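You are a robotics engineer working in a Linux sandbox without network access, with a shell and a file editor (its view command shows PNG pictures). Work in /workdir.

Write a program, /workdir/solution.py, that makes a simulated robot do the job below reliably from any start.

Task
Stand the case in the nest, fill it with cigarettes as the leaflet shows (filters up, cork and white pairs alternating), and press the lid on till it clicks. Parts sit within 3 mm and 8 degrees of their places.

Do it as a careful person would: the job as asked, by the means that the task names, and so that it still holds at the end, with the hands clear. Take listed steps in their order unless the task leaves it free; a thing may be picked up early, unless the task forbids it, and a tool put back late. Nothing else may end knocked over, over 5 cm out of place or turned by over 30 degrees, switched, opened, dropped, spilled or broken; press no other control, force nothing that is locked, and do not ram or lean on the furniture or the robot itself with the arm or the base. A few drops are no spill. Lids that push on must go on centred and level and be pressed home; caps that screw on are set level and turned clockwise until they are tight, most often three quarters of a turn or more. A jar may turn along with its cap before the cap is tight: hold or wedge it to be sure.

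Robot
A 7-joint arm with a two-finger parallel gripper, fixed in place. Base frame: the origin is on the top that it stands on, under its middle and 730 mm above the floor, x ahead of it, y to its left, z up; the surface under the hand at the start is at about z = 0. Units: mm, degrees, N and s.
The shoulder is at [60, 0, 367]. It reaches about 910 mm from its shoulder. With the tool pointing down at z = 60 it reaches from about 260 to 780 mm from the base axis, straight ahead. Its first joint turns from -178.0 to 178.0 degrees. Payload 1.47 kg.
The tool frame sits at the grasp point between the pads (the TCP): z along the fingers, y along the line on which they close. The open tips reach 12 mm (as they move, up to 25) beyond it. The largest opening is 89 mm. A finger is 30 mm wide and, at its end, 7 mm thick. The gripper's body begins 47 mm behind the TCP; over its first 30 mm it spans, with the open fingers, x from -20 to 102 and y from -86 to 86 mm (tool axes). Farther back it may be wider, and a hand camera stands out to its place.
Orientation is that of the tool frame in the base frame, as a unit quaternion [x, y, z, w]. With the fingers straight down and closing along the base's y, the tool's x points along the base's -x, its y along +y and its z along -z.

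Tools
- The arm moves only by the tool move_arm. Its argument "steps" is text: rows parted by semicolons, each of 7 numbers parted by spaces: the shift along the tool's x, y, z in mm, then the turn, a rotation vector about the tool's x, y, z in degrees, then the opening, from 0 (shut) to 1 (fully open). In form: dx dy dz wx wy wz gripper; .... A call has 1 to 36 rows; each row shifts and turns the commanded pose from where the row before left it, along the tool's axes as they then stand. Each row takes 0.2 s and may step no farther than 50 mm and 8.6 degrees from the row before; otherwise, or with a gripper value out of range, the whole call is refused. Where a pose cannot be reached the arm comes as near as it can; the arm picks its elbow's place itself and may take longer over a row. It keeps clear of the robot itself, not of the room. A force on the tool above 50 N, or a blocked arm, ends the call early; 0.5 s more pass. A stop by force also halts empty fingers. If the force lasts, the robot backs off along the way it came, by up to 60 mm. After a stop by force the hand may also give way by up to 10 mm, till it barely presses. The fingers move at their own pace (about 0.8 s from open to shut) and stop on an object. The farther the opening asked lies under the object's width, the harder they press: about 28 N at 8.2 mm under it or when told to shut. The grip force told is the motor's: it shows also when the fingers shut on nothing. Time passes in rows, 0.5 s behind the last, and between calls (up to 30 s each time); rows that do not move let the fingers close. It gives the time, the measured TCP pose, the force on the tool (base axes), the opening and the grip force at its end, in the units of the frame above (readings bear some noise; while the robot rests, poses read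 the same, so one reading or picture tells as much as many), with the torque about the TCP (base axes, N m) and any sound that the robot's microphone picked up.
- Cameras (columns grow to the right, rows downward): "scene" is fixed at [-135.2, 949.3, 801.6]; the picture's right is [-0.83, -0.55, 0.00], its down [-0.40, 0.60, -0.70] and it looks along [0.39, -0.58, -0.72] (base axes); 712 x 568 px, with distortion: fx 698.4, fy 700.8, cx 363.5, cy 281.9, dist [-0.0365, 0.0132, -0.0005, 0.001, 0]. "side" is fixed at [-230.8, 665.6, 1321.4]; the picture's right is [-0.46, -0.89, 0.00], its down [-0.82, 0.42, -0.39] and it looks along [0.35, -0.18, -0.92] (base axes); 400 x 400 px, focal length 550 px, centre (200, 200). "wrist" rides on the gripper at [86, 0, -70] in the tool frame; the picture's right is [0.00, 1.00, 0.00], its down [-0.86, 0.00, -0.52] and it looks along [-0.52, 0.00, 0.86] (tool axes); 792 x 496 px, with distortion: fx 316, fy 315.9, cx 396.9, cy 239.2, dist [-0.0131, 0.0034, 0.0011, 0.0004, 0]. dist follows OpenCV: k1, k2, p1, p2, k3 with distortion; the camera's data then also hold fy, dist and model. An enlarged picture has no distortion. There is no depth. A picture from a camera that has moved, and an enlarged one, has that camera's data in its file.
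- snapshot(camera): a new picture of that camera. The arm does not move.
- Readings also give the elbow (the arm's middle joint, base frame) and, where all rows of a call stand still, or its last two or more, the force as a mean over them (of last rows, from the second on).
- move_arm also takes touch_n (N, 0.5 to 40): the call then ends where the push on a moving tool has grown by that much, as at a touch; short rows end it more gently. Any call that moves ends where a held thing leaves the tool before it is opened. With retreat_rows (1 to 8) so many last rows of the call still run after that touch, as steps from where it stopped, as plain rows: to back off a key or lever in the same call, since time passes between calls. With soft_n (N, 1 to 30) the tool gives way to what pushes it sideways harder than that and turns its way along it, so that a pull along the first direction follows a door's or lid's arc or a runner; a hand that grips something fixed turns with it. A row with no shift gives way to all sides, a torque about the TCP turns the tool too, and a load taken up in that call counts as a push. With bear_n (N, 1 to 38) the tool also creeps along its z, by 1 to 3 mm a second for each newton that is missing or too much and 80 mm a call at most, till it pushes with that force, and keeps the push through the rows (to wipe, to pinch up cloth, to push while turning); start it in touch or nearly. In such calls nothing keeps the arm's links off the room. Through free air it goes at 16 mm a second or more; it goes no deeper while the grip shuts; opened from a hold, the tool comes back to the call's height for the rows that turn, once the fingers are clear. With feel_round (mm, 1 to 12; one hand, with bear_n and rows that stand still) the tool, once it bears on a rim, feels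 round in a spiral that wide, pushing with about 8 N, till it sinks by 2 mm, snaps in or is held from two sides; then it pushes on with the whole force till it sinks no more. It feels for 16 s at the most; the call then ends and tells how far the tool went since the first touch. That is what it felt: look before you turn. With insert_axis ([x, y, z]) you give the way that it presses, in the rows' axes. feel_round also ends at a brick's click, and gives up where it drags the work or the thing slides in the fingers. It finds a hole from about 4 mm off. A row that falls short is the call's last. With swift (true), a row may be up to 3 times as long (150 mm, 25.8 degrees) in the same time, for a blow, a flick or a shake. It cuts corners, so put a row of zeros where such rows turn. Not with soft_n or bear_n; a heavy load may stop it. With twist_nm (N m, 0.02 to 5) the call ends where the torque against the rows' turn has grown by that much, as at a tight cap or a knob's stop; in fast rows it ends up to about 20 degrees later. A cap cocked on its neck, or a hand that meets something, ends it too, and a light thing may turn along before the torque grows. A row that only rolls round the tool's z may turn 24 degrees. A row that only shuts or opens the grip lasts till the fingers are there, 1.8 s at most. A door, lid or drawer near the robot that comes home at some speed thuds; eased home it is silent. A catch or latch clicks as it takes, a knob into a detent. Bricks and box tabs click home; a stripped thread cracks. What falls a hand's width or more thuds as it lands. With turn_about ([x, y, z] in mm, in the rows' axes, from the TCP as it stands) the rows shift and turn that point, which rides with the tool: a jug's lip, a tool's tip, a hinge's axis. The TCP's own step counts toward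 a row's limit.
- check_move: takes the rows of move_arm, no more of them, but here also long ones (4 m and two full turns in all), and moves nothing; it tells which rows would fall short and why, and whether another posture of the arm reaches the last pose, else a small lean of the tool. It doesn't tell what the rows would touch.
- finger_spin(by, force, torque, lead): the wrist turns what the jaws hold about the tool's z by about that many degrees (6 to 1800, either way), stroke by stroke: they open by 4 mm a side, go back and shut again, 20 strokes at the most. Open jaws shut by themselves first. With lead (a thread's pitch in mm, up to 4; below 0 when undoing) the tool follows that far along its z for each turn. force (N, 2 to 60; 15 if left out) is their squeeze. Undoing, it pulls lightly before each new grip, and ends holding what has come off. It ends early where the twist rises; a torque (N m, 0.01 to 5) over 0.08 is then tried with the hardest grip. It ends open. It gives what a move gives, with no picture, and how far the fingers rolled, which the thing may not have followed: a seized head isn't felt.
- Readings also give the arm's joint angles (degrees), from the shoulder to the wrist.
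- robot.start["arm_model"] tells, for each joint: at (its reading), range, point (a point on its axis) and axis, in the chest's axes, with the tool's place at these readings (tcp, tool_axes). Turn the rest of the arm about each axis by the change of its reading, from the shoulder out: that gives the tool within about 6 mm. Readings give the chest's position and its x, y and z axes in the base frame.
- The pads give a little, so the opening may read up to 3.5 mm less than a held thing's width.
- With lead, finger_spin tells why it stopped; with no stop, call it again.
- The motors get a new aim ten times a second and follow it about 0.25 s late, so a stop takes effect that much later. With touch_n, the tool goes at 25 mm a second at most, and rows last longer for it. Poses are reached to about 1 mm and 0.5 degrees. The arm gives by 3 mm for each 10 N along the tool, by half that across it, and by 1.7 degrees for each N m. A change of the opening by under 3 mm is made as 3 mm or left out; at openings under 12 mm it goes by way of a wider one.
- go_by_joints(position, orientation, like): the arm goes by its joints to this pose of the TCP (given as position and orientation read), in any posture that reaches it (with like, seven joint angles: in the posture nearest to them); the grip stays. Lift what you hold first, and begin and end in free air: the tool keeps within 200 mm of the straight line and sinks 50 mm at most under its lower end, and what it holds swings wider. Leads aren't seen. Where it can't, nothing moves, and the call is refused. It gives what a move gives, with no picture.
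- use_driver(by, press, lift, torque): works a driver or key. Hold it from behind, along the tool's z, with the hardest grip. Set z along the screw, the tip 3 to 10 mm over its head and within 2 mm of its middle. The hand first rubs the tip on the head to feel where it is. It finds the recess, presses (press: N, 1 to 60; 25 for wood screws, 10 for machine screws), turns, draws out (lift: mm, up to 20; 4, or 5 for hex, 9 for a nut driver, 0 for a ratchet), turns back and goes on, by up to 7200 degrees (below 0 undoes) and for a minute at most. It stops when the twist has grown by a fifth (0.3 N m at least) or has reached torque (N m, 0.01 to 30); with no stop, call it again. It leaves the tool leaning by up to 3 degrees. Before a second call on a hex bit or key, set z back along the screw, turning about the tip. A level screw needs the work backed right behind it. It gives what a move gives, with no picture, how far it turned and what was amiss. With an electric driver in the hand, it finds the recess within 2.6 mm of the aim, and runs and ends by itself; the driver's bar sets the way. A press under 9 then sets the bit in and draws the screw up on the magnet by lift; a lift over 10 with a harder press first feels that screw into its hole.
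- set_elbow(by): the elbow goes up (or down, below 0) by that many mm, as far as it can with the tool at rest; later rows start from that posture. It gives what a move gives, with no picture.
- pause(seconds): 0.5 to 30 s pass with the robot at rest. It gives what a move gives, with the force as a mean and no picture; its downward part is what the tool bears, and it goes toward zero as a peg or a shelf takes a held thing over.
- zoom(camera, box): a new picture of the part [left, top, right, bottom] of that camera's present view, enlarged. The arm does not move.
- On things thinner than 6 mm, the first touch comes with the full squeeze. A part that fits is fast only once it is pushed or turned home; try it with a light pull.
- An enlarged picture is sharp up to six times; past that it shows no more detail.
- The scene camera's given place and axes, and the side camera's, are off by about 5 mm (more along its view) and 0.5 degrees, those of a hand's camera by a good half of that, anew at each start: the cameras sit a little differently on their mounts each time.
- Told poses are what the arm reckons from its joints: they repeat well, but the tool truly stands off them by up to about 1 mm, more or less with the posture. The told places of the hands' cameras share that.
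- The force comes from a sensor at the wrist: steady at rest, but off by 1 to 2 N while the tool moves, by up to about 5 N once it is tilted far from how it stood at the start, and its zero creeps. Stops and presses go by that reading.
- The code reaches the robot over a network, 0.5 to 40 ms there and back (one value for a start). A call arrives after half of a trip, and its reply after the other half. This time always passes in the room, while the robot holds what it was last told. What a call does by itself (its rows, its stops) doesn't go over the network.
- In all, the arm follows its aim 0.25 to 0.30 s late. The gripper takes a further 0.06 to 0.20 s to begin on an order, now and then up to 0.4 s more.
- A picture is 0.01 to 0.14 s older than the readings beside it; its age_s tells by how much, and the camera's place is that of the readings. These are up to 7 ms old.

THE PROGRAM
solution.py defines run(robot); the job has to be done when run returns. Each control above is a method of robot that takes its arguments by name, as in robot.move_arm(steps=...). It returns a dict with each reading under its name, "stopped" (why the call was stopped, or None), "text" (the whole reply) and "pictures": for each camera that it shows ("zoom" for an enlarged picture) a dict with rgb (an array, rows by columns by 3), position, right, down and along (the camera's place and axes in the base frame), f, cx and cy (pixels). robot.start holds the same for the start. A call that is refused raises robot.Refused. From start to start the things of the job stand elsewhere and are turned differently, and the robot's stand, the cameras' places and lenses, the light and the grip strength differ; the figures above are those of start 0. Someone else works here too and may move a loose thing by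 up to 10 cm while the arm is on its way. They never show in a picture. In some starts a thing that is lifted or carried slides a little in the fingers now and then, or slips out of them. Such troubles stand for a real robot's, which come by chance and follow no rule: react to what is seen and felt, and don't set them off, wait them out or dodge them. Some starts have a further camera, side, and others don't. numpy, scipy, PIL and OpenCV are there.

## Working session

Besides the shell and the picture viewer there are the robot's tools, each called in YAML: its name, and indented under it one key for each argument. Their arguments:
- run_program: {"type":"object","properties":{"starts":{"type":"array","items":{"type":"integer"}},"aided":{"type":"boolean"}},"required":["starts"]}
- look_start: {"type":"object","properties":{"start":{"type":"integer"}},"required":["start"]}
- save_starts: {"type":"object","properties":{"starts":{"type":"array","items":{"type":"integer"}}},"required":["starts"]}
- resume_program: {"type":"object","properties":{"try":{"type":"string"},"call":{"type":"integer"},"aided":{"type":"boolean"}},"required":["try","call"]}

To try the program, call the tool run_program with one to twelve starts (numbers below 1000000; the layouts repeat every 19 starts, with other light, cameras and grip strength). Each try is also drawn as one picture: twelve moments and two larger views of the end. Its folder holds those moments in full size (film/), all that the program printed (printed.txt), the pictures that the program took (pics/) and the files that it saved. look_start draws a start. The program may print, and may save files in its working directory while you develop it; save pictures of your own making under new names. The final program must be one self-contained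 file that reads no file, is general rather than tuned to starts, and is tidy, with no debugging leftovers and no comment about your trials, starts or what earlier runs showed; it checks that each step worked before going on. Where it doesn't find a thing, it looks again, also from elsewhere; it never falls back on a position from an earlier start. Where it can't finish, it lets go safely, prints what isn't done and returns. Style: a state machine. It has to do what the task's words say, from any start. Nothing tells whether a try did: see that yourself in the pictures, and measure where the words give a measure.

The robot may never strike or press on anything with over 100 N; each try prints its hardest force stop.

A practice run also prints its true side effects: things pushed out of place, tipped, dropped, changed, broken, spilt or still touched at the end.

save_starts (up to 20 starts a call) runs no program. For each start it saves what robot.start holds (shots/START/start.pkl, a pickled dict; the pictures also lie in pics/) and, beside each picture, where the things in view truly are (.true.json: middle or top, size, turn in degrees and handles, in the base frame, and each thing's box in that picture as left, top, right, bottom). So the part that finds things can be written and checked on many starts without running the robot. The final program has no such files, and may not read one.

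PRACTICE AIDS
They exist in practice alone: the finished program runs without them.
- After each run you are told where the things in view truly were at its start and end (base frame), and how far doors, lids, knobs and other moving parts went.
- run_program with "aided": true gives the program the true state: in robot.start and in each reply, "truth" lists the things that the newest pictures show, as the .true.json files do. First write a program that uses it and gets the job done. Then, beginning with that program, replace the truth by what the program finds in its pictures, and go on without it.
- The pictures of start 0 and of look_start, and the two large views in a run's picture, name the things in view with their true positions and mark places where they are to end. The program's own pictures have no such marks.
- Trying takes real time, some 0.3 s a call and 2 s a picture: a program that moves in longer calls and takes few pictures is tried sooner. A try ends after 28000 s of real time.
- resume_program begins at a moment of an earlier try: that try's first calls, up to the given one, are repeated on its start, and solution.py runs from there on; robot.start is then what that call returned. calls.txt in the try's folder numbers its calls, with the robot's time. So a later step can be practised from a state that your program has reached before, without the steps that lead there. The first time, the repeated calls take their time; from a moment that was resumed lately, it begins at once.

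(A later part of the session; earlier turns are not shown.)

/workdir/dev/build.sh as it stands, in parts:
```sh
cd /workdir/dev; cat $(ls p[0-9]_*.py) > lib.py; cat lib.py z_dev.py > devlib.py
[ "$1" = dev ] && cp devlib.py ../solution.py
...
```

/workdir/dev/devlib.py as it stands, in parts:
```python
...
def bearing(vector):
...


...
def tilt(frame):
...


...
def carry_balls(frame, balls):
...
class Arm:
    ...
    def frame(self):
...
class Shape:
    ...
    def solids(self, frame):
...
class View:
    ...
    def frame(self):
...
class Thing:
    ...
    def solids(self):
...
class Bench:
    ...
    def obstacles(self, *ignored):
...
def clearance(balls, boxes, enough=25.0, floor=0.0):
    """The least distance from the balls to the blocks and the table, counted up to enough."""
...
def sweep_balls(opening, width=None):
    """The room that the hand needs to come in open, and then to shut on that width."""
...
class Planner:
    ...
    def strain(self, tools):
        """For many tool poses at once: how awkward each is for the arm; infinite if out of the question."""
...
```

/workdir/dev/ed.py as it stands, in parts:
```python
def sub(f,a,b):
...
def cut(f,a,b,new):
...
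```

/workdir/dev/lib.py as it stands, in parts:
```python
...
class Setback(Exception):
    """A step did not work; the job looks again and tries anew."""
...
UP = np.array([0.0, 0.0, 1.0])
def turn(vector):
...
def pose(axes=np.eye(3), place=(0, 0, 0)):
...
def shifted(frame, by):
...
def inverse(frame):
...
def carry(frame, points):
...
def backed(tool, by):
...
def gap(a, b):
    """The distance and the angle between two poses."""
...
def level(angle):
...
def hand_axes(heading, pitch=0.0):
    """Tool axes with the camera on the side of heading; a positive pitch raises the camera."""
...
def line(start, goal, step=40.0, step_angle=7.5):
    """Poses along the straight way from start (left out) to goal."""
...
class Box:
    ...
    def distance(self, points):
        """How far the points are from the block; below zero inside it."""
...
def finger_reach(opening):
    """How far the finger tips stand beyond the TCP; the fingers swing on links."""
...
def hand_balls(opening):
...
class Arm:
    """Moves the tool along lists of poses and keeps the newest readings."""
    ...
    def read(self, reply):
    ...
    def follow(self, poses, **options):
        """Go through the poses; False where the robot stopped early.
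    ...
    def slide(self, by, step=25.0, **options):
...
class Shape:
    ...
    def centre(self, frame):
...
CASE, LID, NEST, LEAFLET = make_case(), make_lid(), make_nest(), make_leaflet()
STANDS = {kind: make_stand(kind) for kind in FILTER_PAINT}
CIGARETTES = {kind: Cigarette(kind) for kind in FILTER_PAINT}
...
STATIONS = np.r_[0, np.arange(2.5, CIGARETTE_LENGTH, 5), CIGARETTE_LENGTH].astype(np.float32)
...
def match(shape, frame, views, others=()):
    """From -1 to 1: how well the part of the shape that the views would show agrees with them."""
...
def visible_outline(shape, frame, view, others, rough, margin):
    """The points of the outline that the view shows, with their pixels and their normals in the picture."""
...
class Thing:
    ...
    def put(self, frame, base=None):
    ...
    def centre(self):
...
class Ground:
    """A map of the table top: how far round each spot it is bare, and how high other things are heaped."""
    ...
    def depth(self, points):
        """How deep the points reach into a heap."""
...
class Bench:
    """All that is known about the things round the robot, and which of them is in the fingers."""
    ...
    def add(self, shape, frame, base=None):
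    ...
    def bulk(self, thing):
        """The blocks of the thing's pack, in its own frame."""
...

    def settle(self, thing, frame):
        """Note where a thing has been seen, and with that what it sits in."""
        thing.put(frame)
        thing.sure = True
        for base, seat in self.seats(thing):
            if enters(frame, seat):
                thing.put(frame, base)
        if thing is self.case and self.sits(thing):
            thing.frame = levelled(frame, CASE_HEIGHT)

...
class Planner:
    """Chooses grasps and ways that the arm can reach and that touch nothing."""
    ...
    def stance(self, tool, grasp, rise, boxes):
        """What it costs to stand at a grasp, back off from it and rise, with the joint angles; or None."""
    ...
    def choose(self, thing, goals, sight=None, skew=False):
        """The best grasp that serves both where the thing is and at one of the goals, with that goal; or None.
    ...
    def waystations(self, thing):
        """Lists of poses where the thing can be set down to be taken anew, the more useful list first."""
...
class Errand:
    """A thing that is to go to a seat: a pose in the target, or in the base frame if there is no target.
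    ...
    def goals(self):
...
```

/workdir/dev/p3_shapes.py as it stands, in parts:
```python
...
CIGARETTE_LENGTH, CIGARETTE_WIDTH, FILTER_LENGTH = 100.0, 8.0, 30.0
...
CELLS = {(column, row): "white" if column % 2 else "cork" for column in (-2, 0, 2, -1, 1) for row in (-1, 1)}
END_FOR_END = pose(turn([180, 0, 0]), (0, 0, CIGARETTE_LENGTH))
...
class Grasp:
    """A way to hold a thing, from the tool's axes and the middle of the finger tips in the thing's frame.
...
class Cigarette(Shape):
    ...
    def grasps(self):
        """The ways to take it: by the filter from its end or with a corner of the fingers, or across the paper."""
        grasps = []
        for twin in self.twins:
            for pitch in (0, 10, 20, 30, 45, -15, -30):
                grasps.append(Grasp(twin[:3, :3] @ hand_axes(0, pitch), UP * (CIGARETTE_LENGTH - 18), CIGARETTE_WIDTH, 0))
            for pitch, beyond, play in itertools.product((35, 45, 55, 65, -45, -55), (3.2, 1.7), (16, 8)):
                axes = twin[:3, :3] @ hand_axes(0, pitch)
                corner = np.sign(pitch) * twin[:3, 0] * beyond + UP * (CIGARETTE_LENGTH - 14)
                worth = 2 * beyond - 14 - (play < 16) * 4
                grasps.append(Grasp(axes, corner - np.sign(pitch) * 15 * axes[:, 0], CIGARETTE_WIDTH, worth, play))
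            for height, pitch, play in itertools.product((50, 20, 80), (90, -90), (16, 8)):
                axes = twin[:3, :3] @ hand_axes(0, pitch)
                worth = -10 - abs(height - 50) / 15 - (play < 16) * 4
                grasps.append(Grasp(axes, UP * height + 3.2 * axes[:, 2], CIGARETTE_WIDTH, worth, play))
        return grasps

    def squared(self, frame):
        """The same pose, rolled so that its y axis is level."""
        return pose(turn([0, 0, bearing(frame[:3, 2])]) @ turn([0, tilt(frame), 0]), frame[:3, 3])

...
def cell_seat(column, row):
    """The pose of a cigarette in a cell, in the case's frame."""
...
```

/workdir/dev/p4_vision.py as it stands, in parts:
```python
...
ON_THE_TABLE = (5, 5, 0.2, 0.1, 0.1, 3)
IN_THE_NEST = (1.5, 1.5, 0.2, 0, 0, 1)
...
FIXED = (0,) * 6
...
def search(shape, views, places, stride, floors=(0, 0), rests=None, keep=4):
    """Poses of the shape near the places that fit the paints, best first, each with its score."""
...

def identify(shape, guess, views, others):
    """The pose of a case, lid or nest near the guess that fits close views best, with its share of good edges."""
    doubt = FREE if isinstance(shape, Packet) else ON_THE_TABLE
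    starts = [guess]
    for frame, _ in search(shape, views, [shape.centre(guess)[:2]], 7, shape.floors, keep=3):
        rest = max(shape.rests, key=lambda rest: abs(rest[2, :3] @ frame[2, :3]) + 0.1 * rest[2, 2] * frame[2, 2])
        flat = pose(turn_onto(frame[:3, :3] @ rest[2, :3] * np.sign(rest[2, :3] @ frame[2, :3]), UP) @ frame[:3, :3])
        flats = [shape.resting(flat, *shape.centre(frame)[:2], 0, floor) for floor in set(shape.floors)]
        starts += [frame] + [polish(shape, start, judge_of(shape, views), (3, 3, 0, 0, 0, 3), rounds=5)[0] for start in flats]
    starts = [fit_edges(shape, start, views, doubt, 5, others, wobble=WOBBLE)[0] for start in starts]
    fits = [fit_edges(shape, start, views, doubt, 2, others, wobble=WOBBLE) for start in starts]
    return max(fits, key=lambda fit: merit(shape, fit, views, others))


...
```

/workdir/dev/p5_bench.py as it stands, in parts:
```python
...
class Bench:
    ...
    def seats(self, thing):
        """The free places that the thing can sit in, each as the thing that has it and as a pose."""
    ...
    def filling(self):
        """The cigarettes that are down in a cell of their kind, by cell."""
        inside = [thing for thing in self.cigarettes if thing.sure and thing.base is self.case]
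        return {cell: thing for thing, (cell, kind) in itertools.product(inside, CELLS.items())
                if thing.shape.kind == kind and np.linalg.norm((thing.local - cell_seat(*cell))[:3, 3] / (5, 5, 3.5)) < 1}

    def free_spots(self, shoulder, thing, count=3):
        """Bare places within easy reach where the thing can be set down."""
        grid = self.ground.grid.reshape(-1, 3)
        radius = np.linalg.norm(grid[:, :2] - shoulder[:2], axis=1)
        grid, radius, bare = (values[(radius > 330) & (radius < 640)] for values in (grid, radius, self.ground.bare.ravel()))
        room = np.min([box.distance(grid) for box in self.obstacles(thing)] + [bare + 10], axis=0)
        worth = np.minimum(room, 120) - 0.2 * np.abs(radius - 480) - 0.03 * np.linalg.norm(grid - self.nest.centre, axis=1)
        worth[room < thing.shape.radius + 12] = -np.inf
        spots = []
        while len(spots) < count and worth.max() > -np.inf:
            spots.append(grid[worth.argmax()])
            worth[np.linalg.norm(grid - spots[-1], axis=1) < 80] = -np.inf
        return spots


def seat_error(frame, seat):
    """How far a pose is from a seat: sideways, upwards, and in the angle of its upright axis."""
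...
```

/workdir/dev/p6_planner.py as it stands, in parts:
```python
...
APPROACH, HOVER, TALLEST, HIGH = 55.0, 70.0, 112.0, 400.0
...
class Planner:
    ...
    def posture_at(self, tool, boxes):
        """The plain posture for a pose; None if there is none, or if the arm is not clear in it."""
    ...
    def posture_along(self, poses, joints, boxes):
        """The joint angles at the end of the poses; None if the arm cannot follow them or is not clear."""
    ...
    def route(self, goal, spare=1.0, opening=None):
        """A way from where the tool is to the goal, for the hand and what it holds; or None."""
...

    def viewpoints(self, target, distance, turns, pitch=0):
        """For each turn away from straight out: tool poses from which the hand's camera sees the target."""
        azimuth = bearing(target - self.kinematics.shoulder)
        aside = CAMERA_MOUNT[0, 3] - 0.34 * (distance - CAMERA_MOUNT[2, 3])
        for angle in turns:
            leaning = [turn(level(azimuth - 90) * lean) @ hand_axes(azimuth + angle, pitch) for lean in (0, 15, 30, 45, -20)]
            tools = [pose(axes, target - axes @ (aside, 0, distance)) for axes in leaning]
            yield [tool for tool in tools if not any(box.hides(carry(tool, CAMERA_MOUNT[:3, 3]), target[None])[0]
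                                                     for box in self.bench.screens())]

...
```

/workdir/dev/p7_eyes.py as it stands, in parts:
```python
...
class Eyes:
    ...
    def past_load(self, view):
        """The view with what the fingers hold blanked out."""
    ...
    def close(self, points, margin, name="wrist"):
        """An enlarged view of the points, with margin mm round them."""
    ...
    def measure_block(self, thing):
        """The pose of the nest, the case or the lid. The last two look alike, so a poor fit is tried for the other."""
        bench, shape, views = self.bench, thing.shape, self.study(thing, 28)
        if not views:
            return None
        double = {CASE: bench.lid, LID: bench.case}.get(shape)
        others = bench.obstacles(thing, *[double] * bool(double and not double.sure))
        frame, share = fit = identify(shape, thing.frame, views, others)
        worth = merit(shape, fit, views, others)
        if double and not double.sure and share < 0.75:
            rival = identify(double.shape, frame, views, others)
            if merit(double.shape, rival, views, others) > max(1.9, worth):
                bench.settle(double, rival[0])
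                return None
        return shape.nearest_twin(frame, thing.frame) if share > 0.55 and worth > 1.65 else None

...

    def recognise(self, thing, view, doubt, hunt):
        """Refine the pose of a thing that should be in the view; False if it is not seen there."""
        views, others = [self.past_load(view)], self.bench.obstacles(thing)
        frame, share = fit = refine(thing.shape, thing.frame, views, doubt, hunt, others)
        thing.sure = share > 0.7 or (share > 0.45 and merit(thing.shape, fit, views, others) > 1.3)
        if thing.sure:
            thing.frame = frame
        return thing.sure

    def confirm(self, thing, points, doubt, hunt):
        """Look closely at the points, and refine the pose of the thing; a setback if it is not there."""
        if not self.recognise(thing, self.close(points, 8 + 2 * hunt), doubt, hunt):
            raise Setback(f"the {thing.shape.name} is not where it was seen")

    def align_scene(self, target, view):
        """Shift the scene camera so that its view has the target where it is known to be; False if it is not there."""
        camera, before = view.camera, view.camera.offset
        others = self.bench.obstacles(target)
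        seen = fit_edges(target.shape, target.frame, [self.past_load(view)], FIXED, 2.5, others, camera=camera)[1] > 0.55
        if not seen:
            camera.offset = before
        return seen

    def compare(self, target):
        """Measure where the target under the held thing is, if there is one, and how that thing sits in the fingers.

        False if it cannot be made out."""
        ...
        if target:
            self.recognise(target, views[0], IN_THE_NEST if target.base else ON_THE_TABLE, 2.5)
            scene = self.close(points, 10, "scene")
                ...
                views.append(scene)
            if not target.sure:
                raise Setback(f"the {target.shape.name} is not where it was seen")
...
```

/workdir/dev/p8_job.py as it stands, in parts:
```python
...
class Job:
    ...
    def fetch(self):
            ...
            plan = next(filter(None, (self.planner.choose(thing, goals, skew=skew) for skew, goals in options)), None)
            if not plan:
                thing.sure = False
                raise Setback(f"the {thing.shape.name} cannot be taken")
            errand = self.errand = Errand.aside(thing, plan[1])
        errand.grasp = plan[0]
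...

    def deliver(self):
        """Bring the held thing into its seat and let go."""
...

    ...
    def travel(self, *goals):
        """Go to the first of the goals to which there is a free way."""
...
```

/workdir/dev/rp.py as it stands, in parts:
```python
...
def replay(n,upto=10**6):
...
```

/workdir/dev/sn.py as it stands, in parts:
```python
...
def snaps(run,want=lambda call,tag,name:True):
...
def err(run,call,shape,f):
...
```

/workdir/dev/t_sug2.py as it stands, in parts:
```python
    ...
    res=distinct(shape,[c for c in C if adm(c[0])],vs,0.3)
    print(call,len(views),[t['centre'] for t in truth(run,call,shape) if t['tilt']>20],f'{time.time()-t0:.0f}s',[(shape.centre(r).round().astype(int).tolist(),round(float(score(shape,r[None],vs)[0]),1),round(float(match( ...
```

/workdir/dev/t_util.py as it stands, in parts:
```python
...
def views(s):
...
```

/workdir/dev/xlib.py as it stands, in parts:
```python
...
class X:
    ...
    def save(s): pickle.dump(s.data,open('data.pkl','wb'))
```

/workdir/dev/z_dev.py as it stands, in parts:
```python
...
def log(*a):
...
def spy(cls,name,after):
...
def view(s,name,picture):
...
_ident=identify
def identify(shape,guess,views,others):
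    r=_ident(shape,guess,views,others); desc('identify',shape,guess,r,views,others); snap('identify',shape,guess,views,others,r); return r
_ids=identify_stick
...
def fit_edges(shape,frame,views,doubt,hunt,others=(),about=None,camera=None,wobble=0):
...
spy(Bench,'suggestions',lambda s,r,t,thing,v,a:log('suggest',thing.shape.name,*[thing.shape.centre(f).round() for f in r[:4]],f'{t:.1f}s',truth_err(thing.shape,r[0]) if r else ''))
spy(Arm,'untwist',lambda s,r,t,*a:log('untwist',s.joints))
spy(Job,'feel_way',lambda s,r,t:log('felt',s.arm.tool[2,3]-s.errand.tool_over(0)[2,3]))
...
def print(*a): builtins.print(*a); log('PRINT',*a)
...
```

View /tmp/m.jpg

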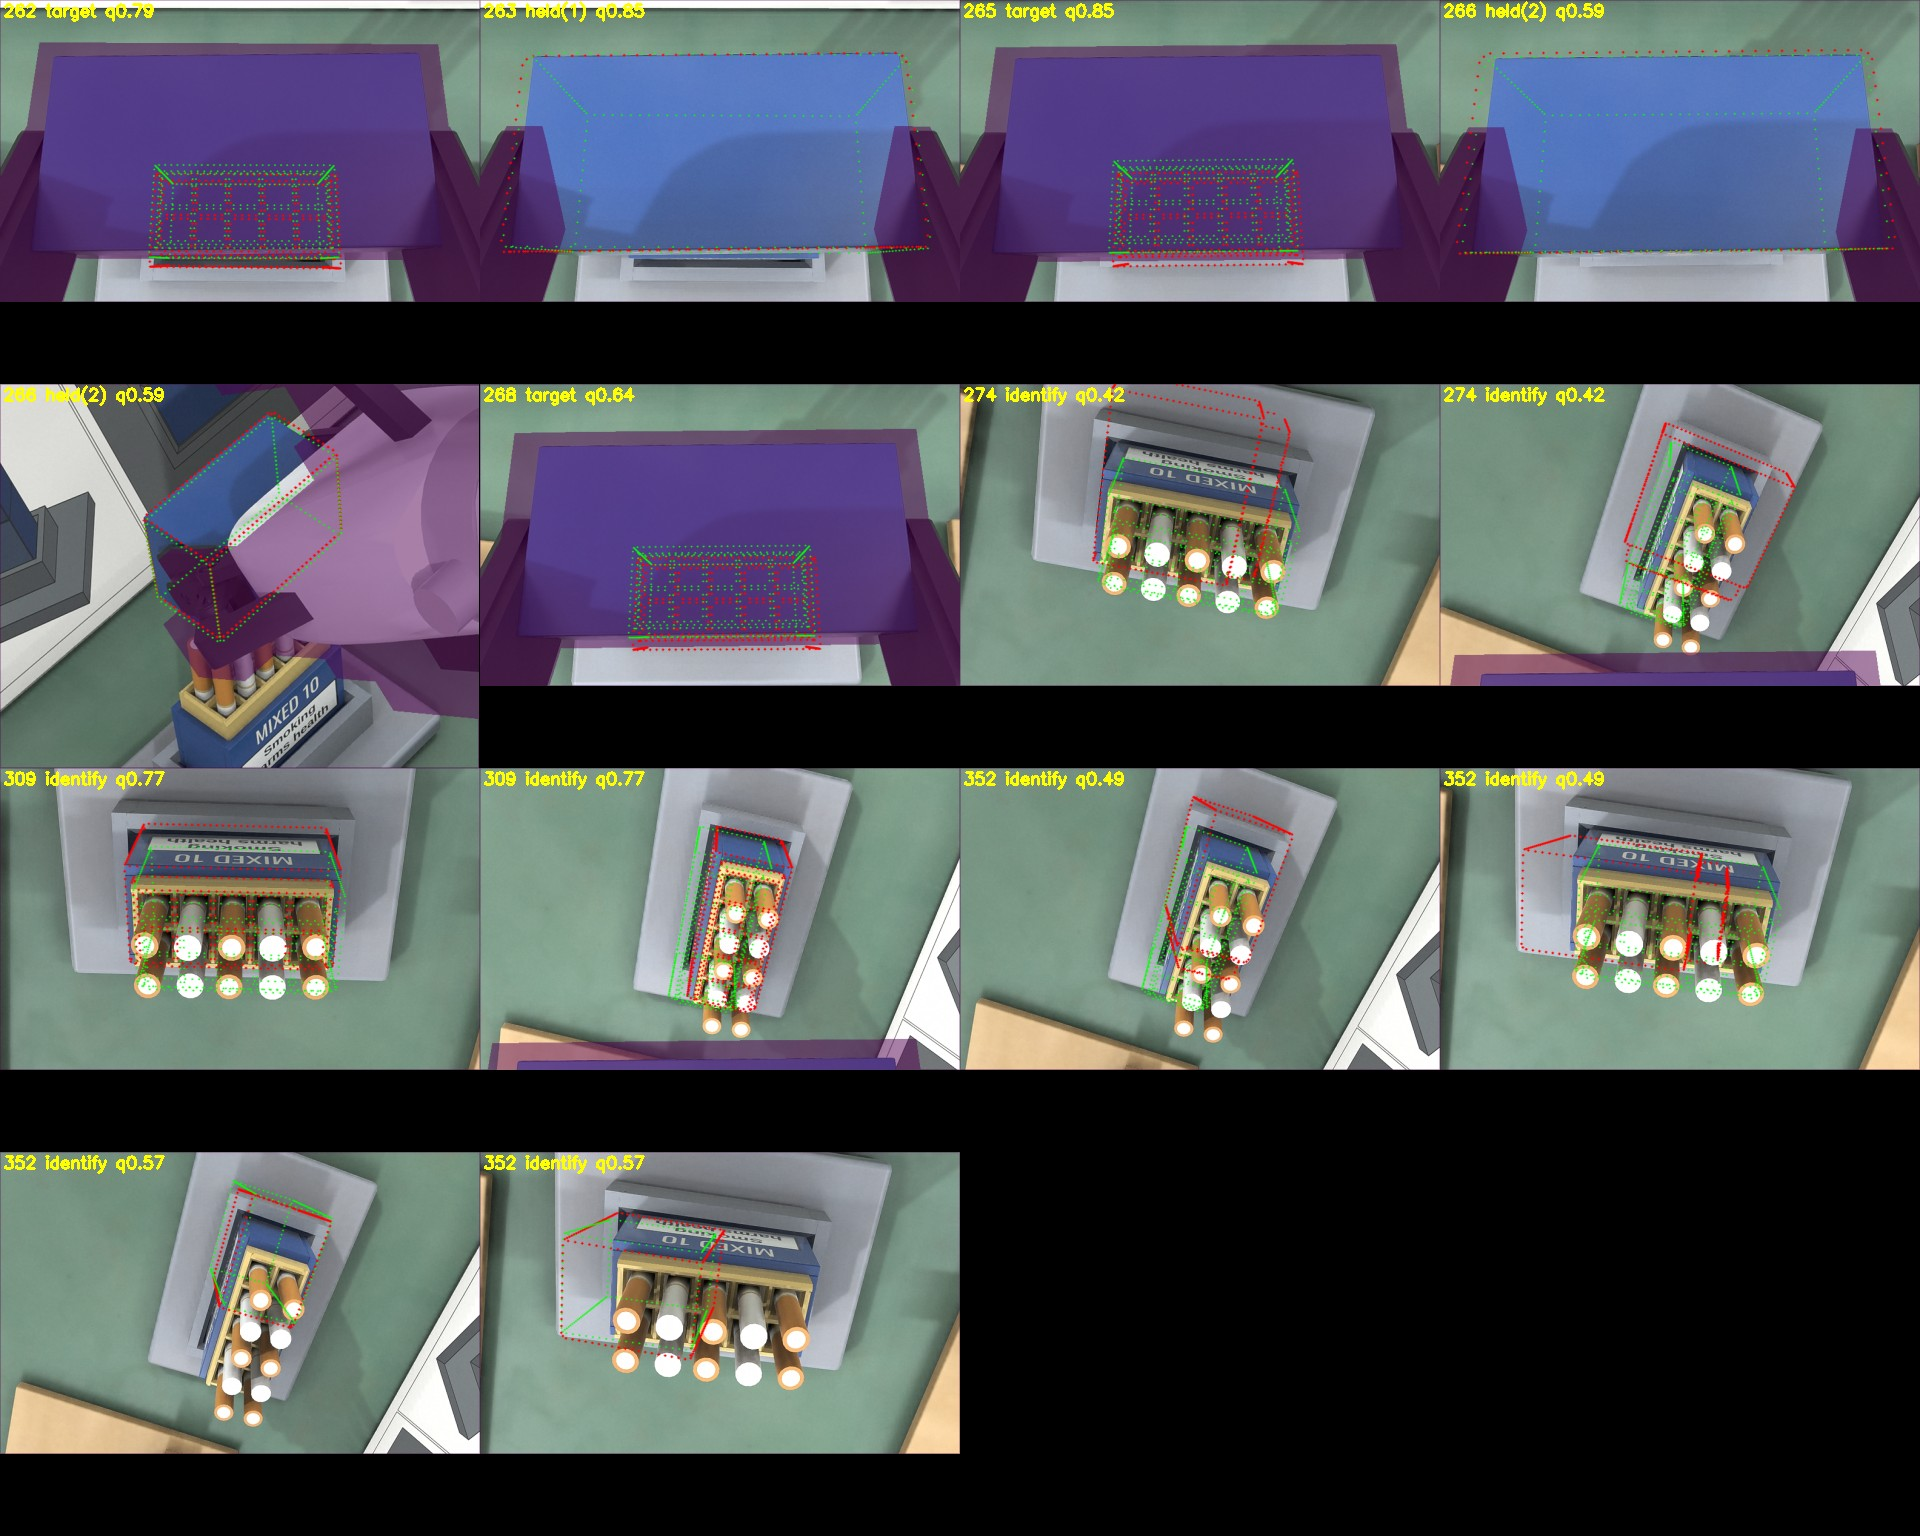

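```bash
cd /workdir/dev; grep -n "identify case" ../runs/021_start48/log.txt | tail -4 | cut -c1-150; grep -h "calib\|cam \|identify case" ../runs/021_start47/log.txt | cut -c1-150; cat > /tmp/t.py <<'E'
import sys,glob; sys.path.insert(0,'/workdir/dev')
from sn import *
rows=[]
for d in sorted(glob.glob('/workdir/runs/02[01]_*')):
  run=d.split('/')[-1]
  for call,tag,a in snaps(run,lambda c,t,n:t=='target'):
    shape,frame,views,doubt,hunt,others,about,(f,q)=a
    own,px,nm=visible_outline(shape,frame,views[0],others,False,4)
    ev=np.linalg.eigvalsh(nm.T@nm) if len(nm) else (0,0)
    load=[b for b in views[0].blinds[9:]]
    rows.append((shape is NEST,len(own),ev[0],q,match(shape,f,views,others),np.linalg.norm((shape.centre(f)-shape.centre(frame))[:2]),np.linalg.norm(err(run,call,shape,f)[0][:2]),err(run,call,shape,f)[0][2],int(run[-2:]),call))
np.save('/tmp/tg.npy',rows)
E
python /tmp/t.py; python - <<'E'
import numpy as np
np.set_printoptions(linewidth=200,precision=2,suppress=True)
R=np.load('/tmp/tg.npy')
for nest in (1,0):
  A=R[R[:,0]==nest]
  for lo,hi in ((0,20),(20,40),(40,60),(60,90),(90,130),(130,200),(200,999)):
    B=A[(A[:,1]>=lo)&(A[:,1]<hi)]
    if len(B): print('nest' if nest else 'case',lo,hi,len(B),'ev',np.percentile(B[:,2],[0,50]),'q',np.percentile(B[:,3],[0,10,50]),'m',np.percentile(B[:,4],[0,50]),'move',np.percentile(B[:,5],[50,90,100]),'err',np.percentile(B[:,6],[50,90,100]))
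print(R[R[:,5]>1.8][:,1:])
for s in np.unique(R[:,8]): B=R[(R[:,8]==s)&(R[:,0]==0)]; print(int(s),round(B[:,7].mean(),1),round(np.median(B[:,3]),2),end=' | ')
E
```

```text
206:[515] identify case [546.5 184.7  30.2] tilt 172.6 moved [ 0.9 11.   8.1] 98.0deg q0.49 m0.22 err [ 25.5  39.7 -19.8] tilt 0
207:[519] identify case [223.9 710.4  37.3] tilt 178.1 moved [52.4 35.9 -1.7] 171.2deg q0.11 m-0.55 err [-297.1  565.4  -12.7] tilt 0
209:[524] identify case [176.8 808.2  36.2] tilt 90.0 moved [ 16.2 117.7  14.4] 155.0deg q0.00 m0.36 err [-344.2  663.2  -13.8] tilt 0
212:[530] identify case [521.2 144.3  50.3] tilt 1.0 moved [ 8.3 -5.4  0.6] 0.9deg q0.81 m0.20 err [ 0.2 -0.7  0.3] tilt 0
[28] calib nest [516.3  98.6  18. ] tilt 0.0 moved [ 0.2 -0.6  0. ] 0.0deg q0.93 m0.98 err [-0.7 -0.4  0. ] tilt 0
[28]   cam [ 0.9  1.6 -9.3] [ 4. -0.  1.]
[46] identify case [241.2 -16.   44.5] tilt 11.9 moved [ 1.7 -2.9  5.2] 7.7deg q0.92 m0.90 err [0.2 0.  1.5] tilt 12
[68] identify case [517.   96.9  48.1] tilt 3.8 moved [ 0.8 -2.1 -2.8] 3.9deg q0.76 m0.91 err [-0.  -2.1 -1.9] tilt 0
nest 20 40 4 ev [0. 0.] q [0.82 0.85 0.92] m [0.92 1.  ] move [0.31 1.05 1.34] err [0.88 1.42 1.46]
nest 60 90 12 ev [13.92 23.1 ] q [0.86 0.91 0.98] m [0.94 0.98] move [0.25 0.45 0.54] err [0.93 1.71 2.05]
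nest 90 130 14 ev [22.34 33.35] q [0.79 0.88 0.95] m [0.67 0.98] move [0.34 0.68 0.74] err [0.98 1.51 1.57]
nest 200 999 2 ev [66.66 66.86] q [0.94 0.94 0.94] m [0.51 0.64] move [0.22 0.33 0.36] err [0.77 0.83 0.85]
case 0 20 5 ev [0. 0.] q [0.5  0.5  0.64] m [0. 0.] move [3.71 5.11 5.18] err [ 4.08 12.2  14.19]
case 20 40 3 ev [0.45 1.99] q [0.97 0.97 0.99] m [0.19 0.2 ] move [0.37 0.53 0.57] err [0.61 1.44 1.65]
case 40 60 2 ev [1.99 4.98] q [0.91 0.91 0.95] m [0.9  0.91] move [0.54 0.77 0.83] err [1.25 1.64 1.73]
case 60 90 1 ev [15.89 15.89] q [0.69 0.69 0.69] m [0.88 0.88] move [0.47 0.47 0.47] err [0.54 0.54 0.54]
case 90 130 2 ev [17.43 32.04] q [0.94 0.94 0.97] m [0.53 0.73] move [0.22 0.31 0.33] err [1.24 1.8  1.94]
case 130 200 11 ev [20.24 43.95] q [0.78 0.79 0.89] m [0.49 0.74] move [0.83 1.52 1.58] err [1.29 1.76 1.83]
case 200 999 331 ev [ 58.01 113.35] q [0.38 0.65 0.8 ] m [0.19 0.79] move [0.34 0.78 3.32] err [0.92 1.63 3.3 ]
[[212.    89.74   0.68   0.72   1.95   0.44   0.76  39.   262.  ]
 [  0.     0.     0.79   0.19   3.71   4.08   0.55  48.   262.  ]
 [  0.     0.     0.85   0.     5.18   9.21   0.12  48.   265.  ]
 [  0.     0.     0.64   0.     5.01  14.19  -0.24  48.   268.  ]
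 [352.   120.53   0.38   0.84   3.32   0.43  -0.03  52.    97.  ]
 [344.   114.03   0.51   0.64   2.48   1.59   0.46  52.   101.  ]]
38 0.4 0.75 | 39 0.9 0.77 | 40 -0.3 0.85 | 41 -1.1 0.71 | 42 0.9 0.68 | 43 0.7 0.83 | 44 0.8 0.76 | 45 0.8 0.85 | 46 1.5 0.81 | 47 1.7 0.72 | 48 0.5 0.84 | 49 1.2 0.87 | 50 1.3 0.82 | 51 1.0 0.86 | 52 0.9 0.77 | 53 0.6 0.79 | 
```

```bash
cd /workdir/dev; cat > /tmp/t.py <<'E'
import sys,pickle; sys.path.insert(0,'/workdir/dev')
from rp import *
import devlib; from devlib import *
job=replay('021_start49',215)
b,p=job.bench,job.planner; th=job.errand.thing
print(th.centre,th.frame[:3,2],[ (s.centre,bearing(s.frame[:3,0])) for s in b.stands])
boxes=b.obstacles(th); names=['stand0','stand1']+[t.shape.name for t in b.things if t is not th and (t.sure or not isinstance(t.shape,Cigarette)) for _ in t.solids()]
out=[]
for g in th.shape.grasps:
    tool=th.frame@g.tool; s=p.strain(tool)
    if s<np.inf:
        sw=carry_balls(tool,sweep_balls(g.opening,g.width))
        cl=[clearance(sw,[x],10,-99) for x in boxes]; k=int(np.argmin(cl))
        out.append((min(cl[k],clearance(sw,[],10)),round(clearance(sw,[],10),1),round(cl[k],1),names[k],round(180-tilt(tool)),g.opening,round(g.worth,1)))
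for o in sorted(out,reverse=True)[:12]: print(o)
E
python /tmp/t.py 2>&1 | tail -14 | cut -c1-200; python - <<'E'
import cv2
im=cv2.imread('/workdir/runs/021_start49/film.png'); print(im.shape); h=im.shape[0]
cv2.imwrite('/tmp/m.jpg',cv2.resize(im[int(h*0.58):],None,fx=0.8,fy=0.8))
E
```

```text
calls 216 cpu 74 mem 340
[438.5  61.5   4. ] [ 0.7 -0.7  0. ] [(array([657.2, 353.2,  23. ]), np.float64(47.607016710909065)), (array([324.3,  18.8,  23. ]), np.float64(-132.9918625159296))]
(np.float64(0.7547575650368685), np.float64(2.2), np.float64(0.8), 'white stand', 35, 24.0, -10.6)
(np.float64(0.6485314716638868), np.float64(2.1), np.float64(0.6), 'white stand', 35, 16.0, -14.6)
(np.float64(0.00489014269757071), np.float64(0.7), np.float64(0.0), 'white stand', 35, 24.0, -7.6)
(np.float64(-0.05473386091148491), np.float64(0.6), np.float64(-0.1), 'white stand', 35, 16.0, -11.6)
(np.float64(-1.6973662809094705), np.float64(-1.7), np.float64(0.6), 'white stand', 38, 16.0, -14.6)
(np.float64(-2.6750500963668102), np.float64(-2.7), np.float64(1.2), 'white stand', 38, 24.0, -10.6)
(np.float64(-2.7247850029076464), np.float64(-1.7), np.float64(-2.7), 'white stand', 38, 16.0, -14.6)
(np.float64(-3.146255020343073), np.float64(-3.1), np.float64(0.6), 'white stand', 38, 16.0, -11.6)
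(np.float64(-3.7024688183649888), np.float64(-2.7), np.float64(-3.7), 'white stand', 38, 24.0, -10.6)
(np.float64(-4.123938835800413), np.float64(-4.1), np.float64(0.7), 'white stand', 38, 24.0, -7.6)
(np.float64(-4.123938835800413), np.float64(-4.1), np.float64(-4.0), 'white stand', 38, 24.0, -7.6)
(np.float64(-4.13215962707352), np.float64(-3.1), np.float64(-4.1), 'white stand', 38, 16.0, -11.6)
(1000, 1280, 3)
```

View /tmp/m.jpg

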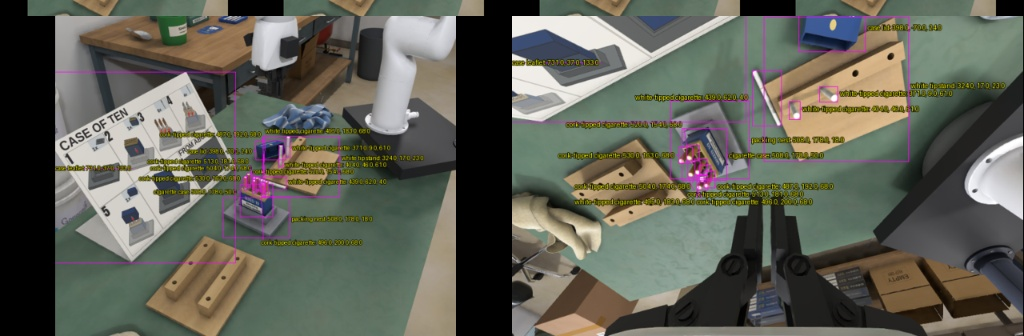

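```bash
cd /workdir/dev; cat > /tmp/e.py <<'E'
import sys; sys.path.insert(0,'/workdir/dev')
from ed import *
# grasps
cut('p3_shapes.py','''        """The ways to take it: by the filter from its end''','    def squared(','''        """The ways to take it: from an end, near an end with a corner of the fingers, or across."""
        ways = [(pitch, UP * (CIGARETTE_LENGTH - 18), 0, 16) for pitch in (0, 10, 20, 30, 45, -15, -30)]
        for pitch, beyond, play in itertools.product((35, 45, 55, 65, -45, -55), (3.2, 1.7), (16, 8)):
            tips = np.sign(pitch) * (level(0) * beyond - 15 * hand_axes(0, pitch)[:, 0]) + UP * (CIGARETTE_LENGTH - 14)
            ways.append((pitch, tips, 2 * beyond - 14 - (play < 16) * 4, play))
        for height, pitch, play in itertools.product((55, 70, 85, 96, 104), (90, -90), (16, 8)):
            tips = UP * height + 3.2 * hand_axes(0, pitch)[:, 2]
            ways.append((pitch, tips, -10 - (height - 50) / 15 - (play < 16) * 4, play))
        turns = [end @ twin for end in (np.eye(4), END_FOR_END) for twin in self.twins]
        return [Grasp(frame[:3, :3] @ hand_axes(0, pitch), carry(frame, tips), CIGARETTE_WIDTH, worth, play)
                for frame in turns for pitch, tips, worth, play in ways]

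''')
# shove
sub('p6_planner.py','''    def viewpoints(''','''    def stroke(self, thing):
        """Two tool poses between which the shut fingers push a cigarette lengthwise till an end lies open; or None."""
        boxes, options = self.bench.obstacles(thing), []
        for tail in carry(thing.frame, [UP * 0, UP * CIGARETTE_LENGTH]):
            heading = bearing(thing.centre - tail)
            track = tail + level(heading) * np.arange(CIGARETTE_LENGTH + 10, 260, 5)[:, None]
            room = np.min([box.distance(track) for box in boxes], axis=0)
            ends = [k for k in range(4, len(track)) if room[:k].min() > 0 and room[k - 4:k].min() > 15]
            leans = itertools.product((0, 180), (0, -20, 20), (0, -15, 15, -30, 30), (0, -4, 4, -6.5, 6.5))
            for back, pitch, roll, aside in leans if ends else ():
                axes = hand_axes(heading + back, pitch) @ turn([roll, 0, 0])
                tips = tail - 20 * level(heading) + aside * level(heading + 90) + UP * (abs(axes[2, :2]) @ (15, 7) - 2)
                start = pose(axes, tips - axes[:, 2] * finger_reach(0))
                end = shifted(start, level(heading) * (20 + 5 * ends[0]))
                options.append((self.strain(start) + abs(aside) / 3 + ends[0] / 4, start, end))
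        for cost, start, end in sorted(options, key=lambda option: option[0]):
            poses = [backed(start, APPROACH / 2), start, *line(start, end, 15)]
            if cost < np.inf and all(clearance(carry_balls(tool, hand_balls(0)), boxes, floor=-1) > 2 for tool in poses):
                joints = self.posture_at(start, boxes)
                if joints is not None and self.posture_along(poses, joints, boxes) is not None and self.route(poses[0], opening=1):
                    return start, end
        return None

    def viewpoints(''')
sub('p8_job.py','''            if not plan:
                thing.sure = False
                raise Setback(f"the {thing.shape.name} cannot be taken")
''','''            if not plan:
                return self.shove
''')
sub('p8_job.py','''    def deliver(self):''','''    def shove(self):
        """The errand's thing cannot be taken where it lies. If it is a cigarette, push it into the open."""
        arm, thing = self.arm, self.errand.thing
        stroke = isinstance(thing.shape, Cigarette) and thing.base is None and self.planner.stroke(thing)
        if not stroke:
            thing.sure = False
            raise Setback(f"the {thing.shape.name} cannot be taken")
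        start, end = stroke
        arm.opening = 0
        self.travel(backed(start, APPROACH / 2))
        arm.follow(line(arm.aim, start, 5) + line(start, end, 5), touch_n=4)
        thing.frame, thing.sure = shifted(thing.frame, (arm.tool - start)[:3, 3] * (1, 1, 0)), False
        arm.slide(-arm.tool[:3, 2] * APPROACH)
        return self.carry_on

    def deliver(self):''')
# filling
cut('p5_bench.py','        inside = [thing for thing in self.cigarettes if thing.sure','    def free_spots','''        inside = [thing for thing in self.cigarettes if thing.sure and thing.base is self.case]
        return {cell: thing for thing, (cell, kind) in itertools.product(inside, CELLS.items())
                if thing.shape.kind == kind and np.all(seat_error(thing.local, cell_seat(*cell))[:2] < np.array([5, 3.5]))}

''')
# hidden target
sub('p7_eyes.py','''    def recognise(self, thing, view, doubt, hunt):
        """Refine the pose of a thing that should be in the view; False if it is not seen there."""
        views, others = [self.past_load(view)], self.bench.obstacles(thing)
''','''    def recognise(self, thing, view, doubt, hunt):
        """Refine the pose of a thing that should be in the view; False if it is not there, None if its place is hidden."""
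        views, others = [self.past_load(view)], self.bench.obstacles(thing)
        if len(visible_outline(thing.shape, thing.frame, views[0], others, False, 0)[0]) < 20:
            return None
''')
sub('p7_eyes.py','''        if not self.recognise(thing, self.close(points, 8 + 2 * hunt), doubt, hunt):
''','''        if not self.recognise(thing, self.close(points, 8 + 2 * hunt), doubt, hunt):
            thing.sure = False
''')
cut('p7_eyes.py','    def align_scene(','    def compare(','''    def align_scene(self, target, view):
        """Shift the scene camera so that its view has the target where it is known to be. Gives the share of good edges."""
        camera, before = view.camera, view.camera.offset
        others = self.bench.obstacles(target)
        share = fit_edges(target.shape, target.frame, [self.past_load(view)], FIXED, 2.5, others, camera=camera)[1]
        if share <= 0.55:
            camera.offset = before
        return share

''')
cut('p7_eyes.py','            self.recognise(target, views[0]','            if not target.sure:','''            seen = self.recognise(target, views[0], IN_THE_NEST if target.base else ON_THE_TABLE, 2.5)
            scene = self.close(points, 10, "scene")
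            share = self.align_scene(target, scene)
            views += [scene] * bool(share > 0.55)
            target.sure = seen or share > (0.42 if seen is None else 0.55)
''')
# identify with seats
sub('p4_vision.py','''def identify(shape, guess, views, others):
    """The pose of a case, lid or nest near the guess that fits close views best, with its share of good edges."""''','''def identify(shape, guess, views, others, seats=()):
    """The pose of a case, lid or nest near the guess that fits close views best, with its share of good edges."""''')
sub('p4_vision.py','''    starts = [guess]
    for frame, _ in search(shape, views''','''    starts = [guess, *seats]
    for frame, _ in search(shape, views''')
sub('p7_eyes.py','''        frame, share = fit = identify(shape, thing.frame, views, others)
''','''        seats = [seat for _, seat in bench.seats(thing) if np.linalg.norm(seat[:2, 3] - thing.centre[:2]) < 70]
        frame, share = fit = identify(shape, thing.frame, views, others, seats)
''')
sub('p7_eyes.py','if share > 0.55 and worth > 1.65 else None','if share > 0.72 or (share > 0.55 and worth > 1.65) else None')
sub('z_dev.py','''def identify(shape,guess,views,others):
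    r=_ident(shape,guess,views,others);''','''def identify(shape,guess,views,others,seats=()):
    r=_ident(shape,guess,views,others,seats);''')
sub('z_dev.py',"spy(Arm,'untwist'","spy(Planner,'stroke',lambda s,r,t,thing:log('stroke',r and (r[0][:3,3],r[1][:3,3],round(180-tilt(r[0]))),f'{t:.1f}s'))\nspy(Arm,'untwist'")
E
python /tmp/e.py; grep -n "holes = " p7_eyes.py; grep -n "opening or arm" p6_planner.py
```

```text
135:        holes = [seat for _, seat in bench.seats(thing) if np.linalg.norm(seat[:2, 3] - thing.centre[:2]) < 70]
84:        balls = hand_balls(opening or arm.opening)
```

```bash
cd /workdir/dev; cat > /tmp/e.py <<'E'
import sys; sys.path.insert(0,'/workdir/dev')
from ed import *
cut('p6_planner.py','    def stroke(','    def viewpoints(','''    def stroke(self, thing):
        """Two tool poses between which the shut fingers push a cigarette lengthwise till an end lies open; or None."""
        boxes, options = self.bench.obstacles(thing), []
        for tail in carry(thing.frame, [UP * 0, UP * CIGARETTE_LENGTH]):
            heading = bearing(thing.centre - tail)
            ahead, left = level(heading), level(heading + 90)
            track = tail + ahead * np.arange(CIGARETTE_LENGTH + 10, 260, 5)[:, None]
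            room = np.min([box.distance(track) for box in boxes], axis=0)
            steps = next((k for k in range(4, len(track)) if room[:k].min() > 0 and room[k - 4:k].min() > 15), None)
            if steps is None:
                continue
            radius = np.linalg.norm((track[steps] - self.kinematics.shoulder)[:2])
            cost = steps / 4 + abs(radius - 480) / 50 + self.bench.ground.depth(track[:steps])
            for back, drag, roll, aside in itertools.product((0, 180), (0, 15, 30), (0, -15, 15, -30, 30), (0, -4, 4, -6.5, 6.5)):
                axes = turn(left * drag) @ turn(ahead * roll) @ hand_axes(heading + back)
                tips = tail - 20 * ahead + aside * left + UP * (np.abs(axes[2, :2]) @ (15, 7) - 1.5)
                start = pose(axes, tips - axes[:, 2] * finger_reach(0))
                options.append((cost + self.strain(start) + abs(aside) / 3, start, shifted(start, ahead * (20 + 5 * steps))))
        for cost, start, end in sorted(options, key=lambda option: option[0]):
            poses = [backed(start, APPROACH / 2), start, *line(start, end, 15)]
            if cost < np.inf and all(clearance(carry_balls(tool, hand_balls(0)), boxes) > 2 for tool in poses):
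                joints = self.posture_at(start, boxes)
                if joints is not None and self.posture_along(poses, joints, boxes) is not None and self.route(poses[0], opening=0):
                    return start, end
        return None

''')
sub('p6_planner.py','hand_balls(opening or arm.opening)','hand_balls(arm.opening if opening is None else opening)')
sub('p5_bench.py','''    def settle(self''','''    def seats_near(self, thing):
        return [seat for _, seat in self.seats(thing) if np.linalg.norm(seat[:2, 3] - thing.centre[:2]) < 70]

    def settle(self''')
sub('p7_eyes.py','''        holes = [seat for _, seat in bench.seats(thing) if np.linalg.norm(seat[:2, 3] - thing.centre[:2]) < 70]
        guesses = [thing.frame] + sorted(holes, key''','''        guesses = [thing.frame] + sorted(bench.seats_near(thing), key''')
sub('p7_eyes.py','''        seats = [seat for _, seat in bench.seats(thing) if np.linalg.norm(seat[:2, 3] - thing.centre[:2]) < 70]
        frame, share = fit = identify(shape, thing.frame, views, others, seats)
''','''        frame, share = fit = identify(shape, thing.frame, views, others, bench.seats_near(thing))
''')
E
python /tmp/e.py
# keep the bench of 49 for planner tests
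cat > /tmp/t.py <<'E'
import sys,pickle; sys.path.insert(0,'/workdir/dev')
from rp import *
import devlib; from devlib import *
job=replay('021_start49',215); b=job.bench
pickle.dump(dict(things=[(t.shape.name,t.frame,t.sure,b.things.index(t.base) if t.base in b.things else None) for t in b.things],ground=b.ground.__dict__,start={k:v for k,v in job.robot.start.items() if k!='pictures'},th=b.things.index(job.errand.thing),aim=job.arm.aim,joints=job.arm.joints),open('/workdir/dev/bench49.pkl','wb'))
E
python /tmp/t.py | tail -1; sh build.sh
cat > t_lying.py <<'E'
"""random lying cigarettes on a saved bench: can they be taken or shoved?"""
import sys,pickle,time,types
from lib import *
np.set_printoptions(linewidth=200,precision=0,suppress=True)
D=pickle.load(open('bench49.pkl','rb')); SH={s.name:s for s in (CASE,LID,NEST,LEAFLET,*STANDS.values(),*CIGARETTES.values())}
b=Bench()
for n,f,s,base in D['things']: t=b.add(SH[n],f); t.sure=s
for t,(n,f,s,base) in zip(b.things,D['things']):
    if base is not None: t.put(f,b.things[base])
b.leaflet,b.nest,b.case,b.lid=[next(t for t in b.things if t.shape is s) for s in (LEAFLET,NEST,CASE,LID)]
b.stands=[t for t in b.things if 'stand' in t.shape.name]; b.cigarettes=[t for t in b.things if 'cig' in t.shape.name]
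b.ground=Ground.__new__(Ground); b.ground.__dict__=D['ground']
arm=Arm(types.SimpleNamespace(start=D['start'])); arm.aim=arm.tool=D['aim']; arm.joints=D['joints']; p=Planner(arm,b); th=b.things[D['th']]
def plan():
    e=Errand(th,b.case,cell_seat(-1,-1),[114,76],54,drop=41)
    r=p.choose(th,e.goals())
    if r: return f'direct lean{180-tilt(th.frame@r[0].tool):.0f}/{180-tilt(r[1]@r[0].held):.0f}'
    for k,g in enumerate(p.waystations(th)):
        r=p.choose(th,g)
        if r: return f'way{k}'
    r=p.stroke(th)
    if not r: return 'NONE'
    th.frame=shifted(th.frame,(r[1]-r[0])[:3,3]*0.9); return f'shove{gap(*r)[0]:.0f} '+plan()
t0=time.time(); print(plan(),time.time()-t0)
rnd=np.random.default_rng(int(sys.argv[1]))
for n in range(int(sys.argv[2])):
    t=b.stands[n%3] if n%3<2 else b.nest; box=t.solids()[rnd.integers(min(2,len(t.solids())))]; ax=rnd.integers(2); sd=rnd.choice([-1,1])
    c=box.middle.copy(); c[ax]+=sd*(box.half[ax]+4.3); c[1-ax]+=rnd.uniform(-1,1)*box.half[1-ax]; c[2]=box.low[2]+4; c=carry(box.frame,c)
    d=box.frame[:3,1-ax]*rnd.choice([-1,1]); f=pose(turn([0,0,bearing(d)])@turn([0,90,0]),c-50*d)
    if min(x.distance(carry(f,STATIONS[:,None]*UP)).min() for x in b.obstacles(th))<3.5: continue
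    th.put(f); t0=time.time()
    try: r=plan()
    except RecursionError: r='LOOP'
    print(t.shape.name,c,r,f'{time.time()-t0:.0f}s',flush=True)
E
timeout 550 python t_lying.py 0 30
```

```text
calls 216 cpu 67 mem 337
NONE 3.5939369201660156
cork stand [628. 286.  15.] NONE 3s
white stand [447.  54.   4.] NONE 3s
nest [481. 160.  16.] NONE 5s
cork stand [649. 260.  15.] shove40 NONE 3s
white stand [353. -74.   4.] NONE 3s
nest [538. 139.  16.] shove45 direct lean45/55 4s
cork stand [639. 222.   4.] shove40 NONE 3s
white stand [416.  83.   4.] shove55 NONE 6s
nest [422. 195.   4.] shove40 shove40 shove40 direct lean25/65 13s
cork stand [714. 332.  15.] NONE 1s
white stand [413.  31.  15.] NONE 3s
nest [495. 144.  16.] NONE 4s
cork stand [680. 481.   4.] NONE 1s
white stand [283. -78.  15.] shove40 direct lean35/55 2s
nest [490. 150.  16.] NONE 4s
cork stand [737. 316.   4.] shove130 direct lean25/65 3s
white stand [432.  67.   4.] NONE 3s
nest [490. 261.   4.] NONE 3s
cork stand [741. 384.  15.] NONE 1s
white stand [423.  43.  15.] direct lean45/55 2s
nest [490. 229.  16.] direct lean29/65 0s
cork stand [692. 356.  15.] NONE 1s
white stand [283. -79.  15.] shove40 direct lean35/55 2s
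nest [457. 200.  16.] direct lean45/45 2s
cork stand [584. 273.   4.] shove75 direct lean45/45 3s
white stand [ 308. -115.    4.] direct lean35/55 1s
nest [515. 216.  16.] shove45 shove40 shove40 direct lean45/55 16s
cork stand [550. 303.   4.] shove40 direct lean45/45 3s
white stand [424.  76.   4.] shove45 NONE 6s
nest [516. 214.  16.] shove45 shove40 shove40 direct lean45/55 15s
```

```bash
cd /workdir/dev; cat > /tmp/t.py <<'E'
import sys; sys.path.insert(0,'/workdir/dev'); sys.argv=['',0,0]
exec(open('/workdir/dev/t_lying.py').read().split('t0=time.time(); print')[0])
np.set_printoptions(precision=1)
boxes=b.obstacles(th); names=['stand0','stand1']+[t.shape.name for t in b.things if t is not th and (t.sure or not isinstance(t.shape,Cigarette)) for _ in t.solids()]
print(b.leaflet.frame[:3,3],bearing(b.leaflet.frame[:3,0]))
out=[]
for g in th.shape.grasps:
    tool=th.frame@g.tool; s=p.strain(tool)
    if s<np.inf:
        sw=carry_balls(tool,sweep_balls(g.opening,g.width))
        if clearance(sw,[],10)<0.3: continue
        cl=[clearance(sw,[x],10,-99) for x in boxes]; k=int(np.argmin(cl)); w=sw[np.argmin(boxes[k].distance(sw[:,:3])-sw[:,3]),:3]
        own=clearance(carry_balls(g.tool, sweep_balls(g.opening)), b.bulk(th), floor=-np.inf)
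        out.append(f'{cl[k]:6.1f} {names[k]} at {carry(inverse(tool),w)} lean {180-tilt(tool):.0f} open {g.opening} tips {carry(g.tool,[0,0,25])} own {own:.1f} stance {bool(p.stance(tool,g,50,boxes))}')
for o in sorted(out,key=lambda o:-float(o[:6]))[:14]: print(o)
E
python /tmp/t.py
```

```text
[654.  101.2   2.3] -134.9434583454942
   5.6 white stand at [-15.    4.   18.9] lean 0 open 24.0 tips [ 3.3  0.  96. ] own 8.5 stance True
   5.6 white stand at [-15.    4.   18.9] lean 0 open 16.0 tips [ 3.3  0.  96. ] own 4.5 stance False
   5.6 white stand at [15.  -4.  18.9] lean 0 open 24.0 tips [ 3.3 -0.  96. ] own 8.5 stance True
   5.6 white stand at [15.  -4.  18.9] lean 0 open 16.0 tips [ 3.3 -0.  96. ] own 4.5 stance False
   5.4 white cigarette at [ 70.  -20.  -76.5] lean 0 open 24.0 tips [  3.3  -0.  104. ] own 8.5 stance True
   5.4 white cigarette at [ 70.  -20.  -76.5] lean 0 open 16.0 tips [  3.3  -0.  104. ] own 4.5 stance False
   0.9 leaflet at [104.  20. -56.] lean 0 open 24.0 tips [  3.3   0.  104. ] own 8.5 stance True
   0.9 leaflet at [104.  20. -56.] lean 0 open 16.0 tips [  3.3   0.  104. ] own 4.5 stance False
   0.8 white stand at [ -3. -12.  25.] lean 35 open 24.0 tips [-6.8  0.  73.6] own 8.5 stance False
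   0.6 white stand at [-3.  -8.  25.1] lean 35 open 16.0 tips [-6.8  0.  73.6] own 4.5 stance False
   0.0 white stand at [  3. -19.  25.] lean 35 open 24.0 tips [-5.3  0.  73.6] own 8.5 stance False
  -0.1 white stand at [ 3.  -8.  25.1] lean 35 open 16.0 tips [-5.3  0.  73.6] own 4.5 stance False
  -4.3 white stand at [-15.  12.  19.] lean 0 open 24.0 tips [ 3.3  0.  70. ] own 8.5 stance False
  -4.3 white stand at [-15.  12.  19.] lean 0 open 24.0 tips [ 3.3  0.  85. ] own 8.5 stance False
```

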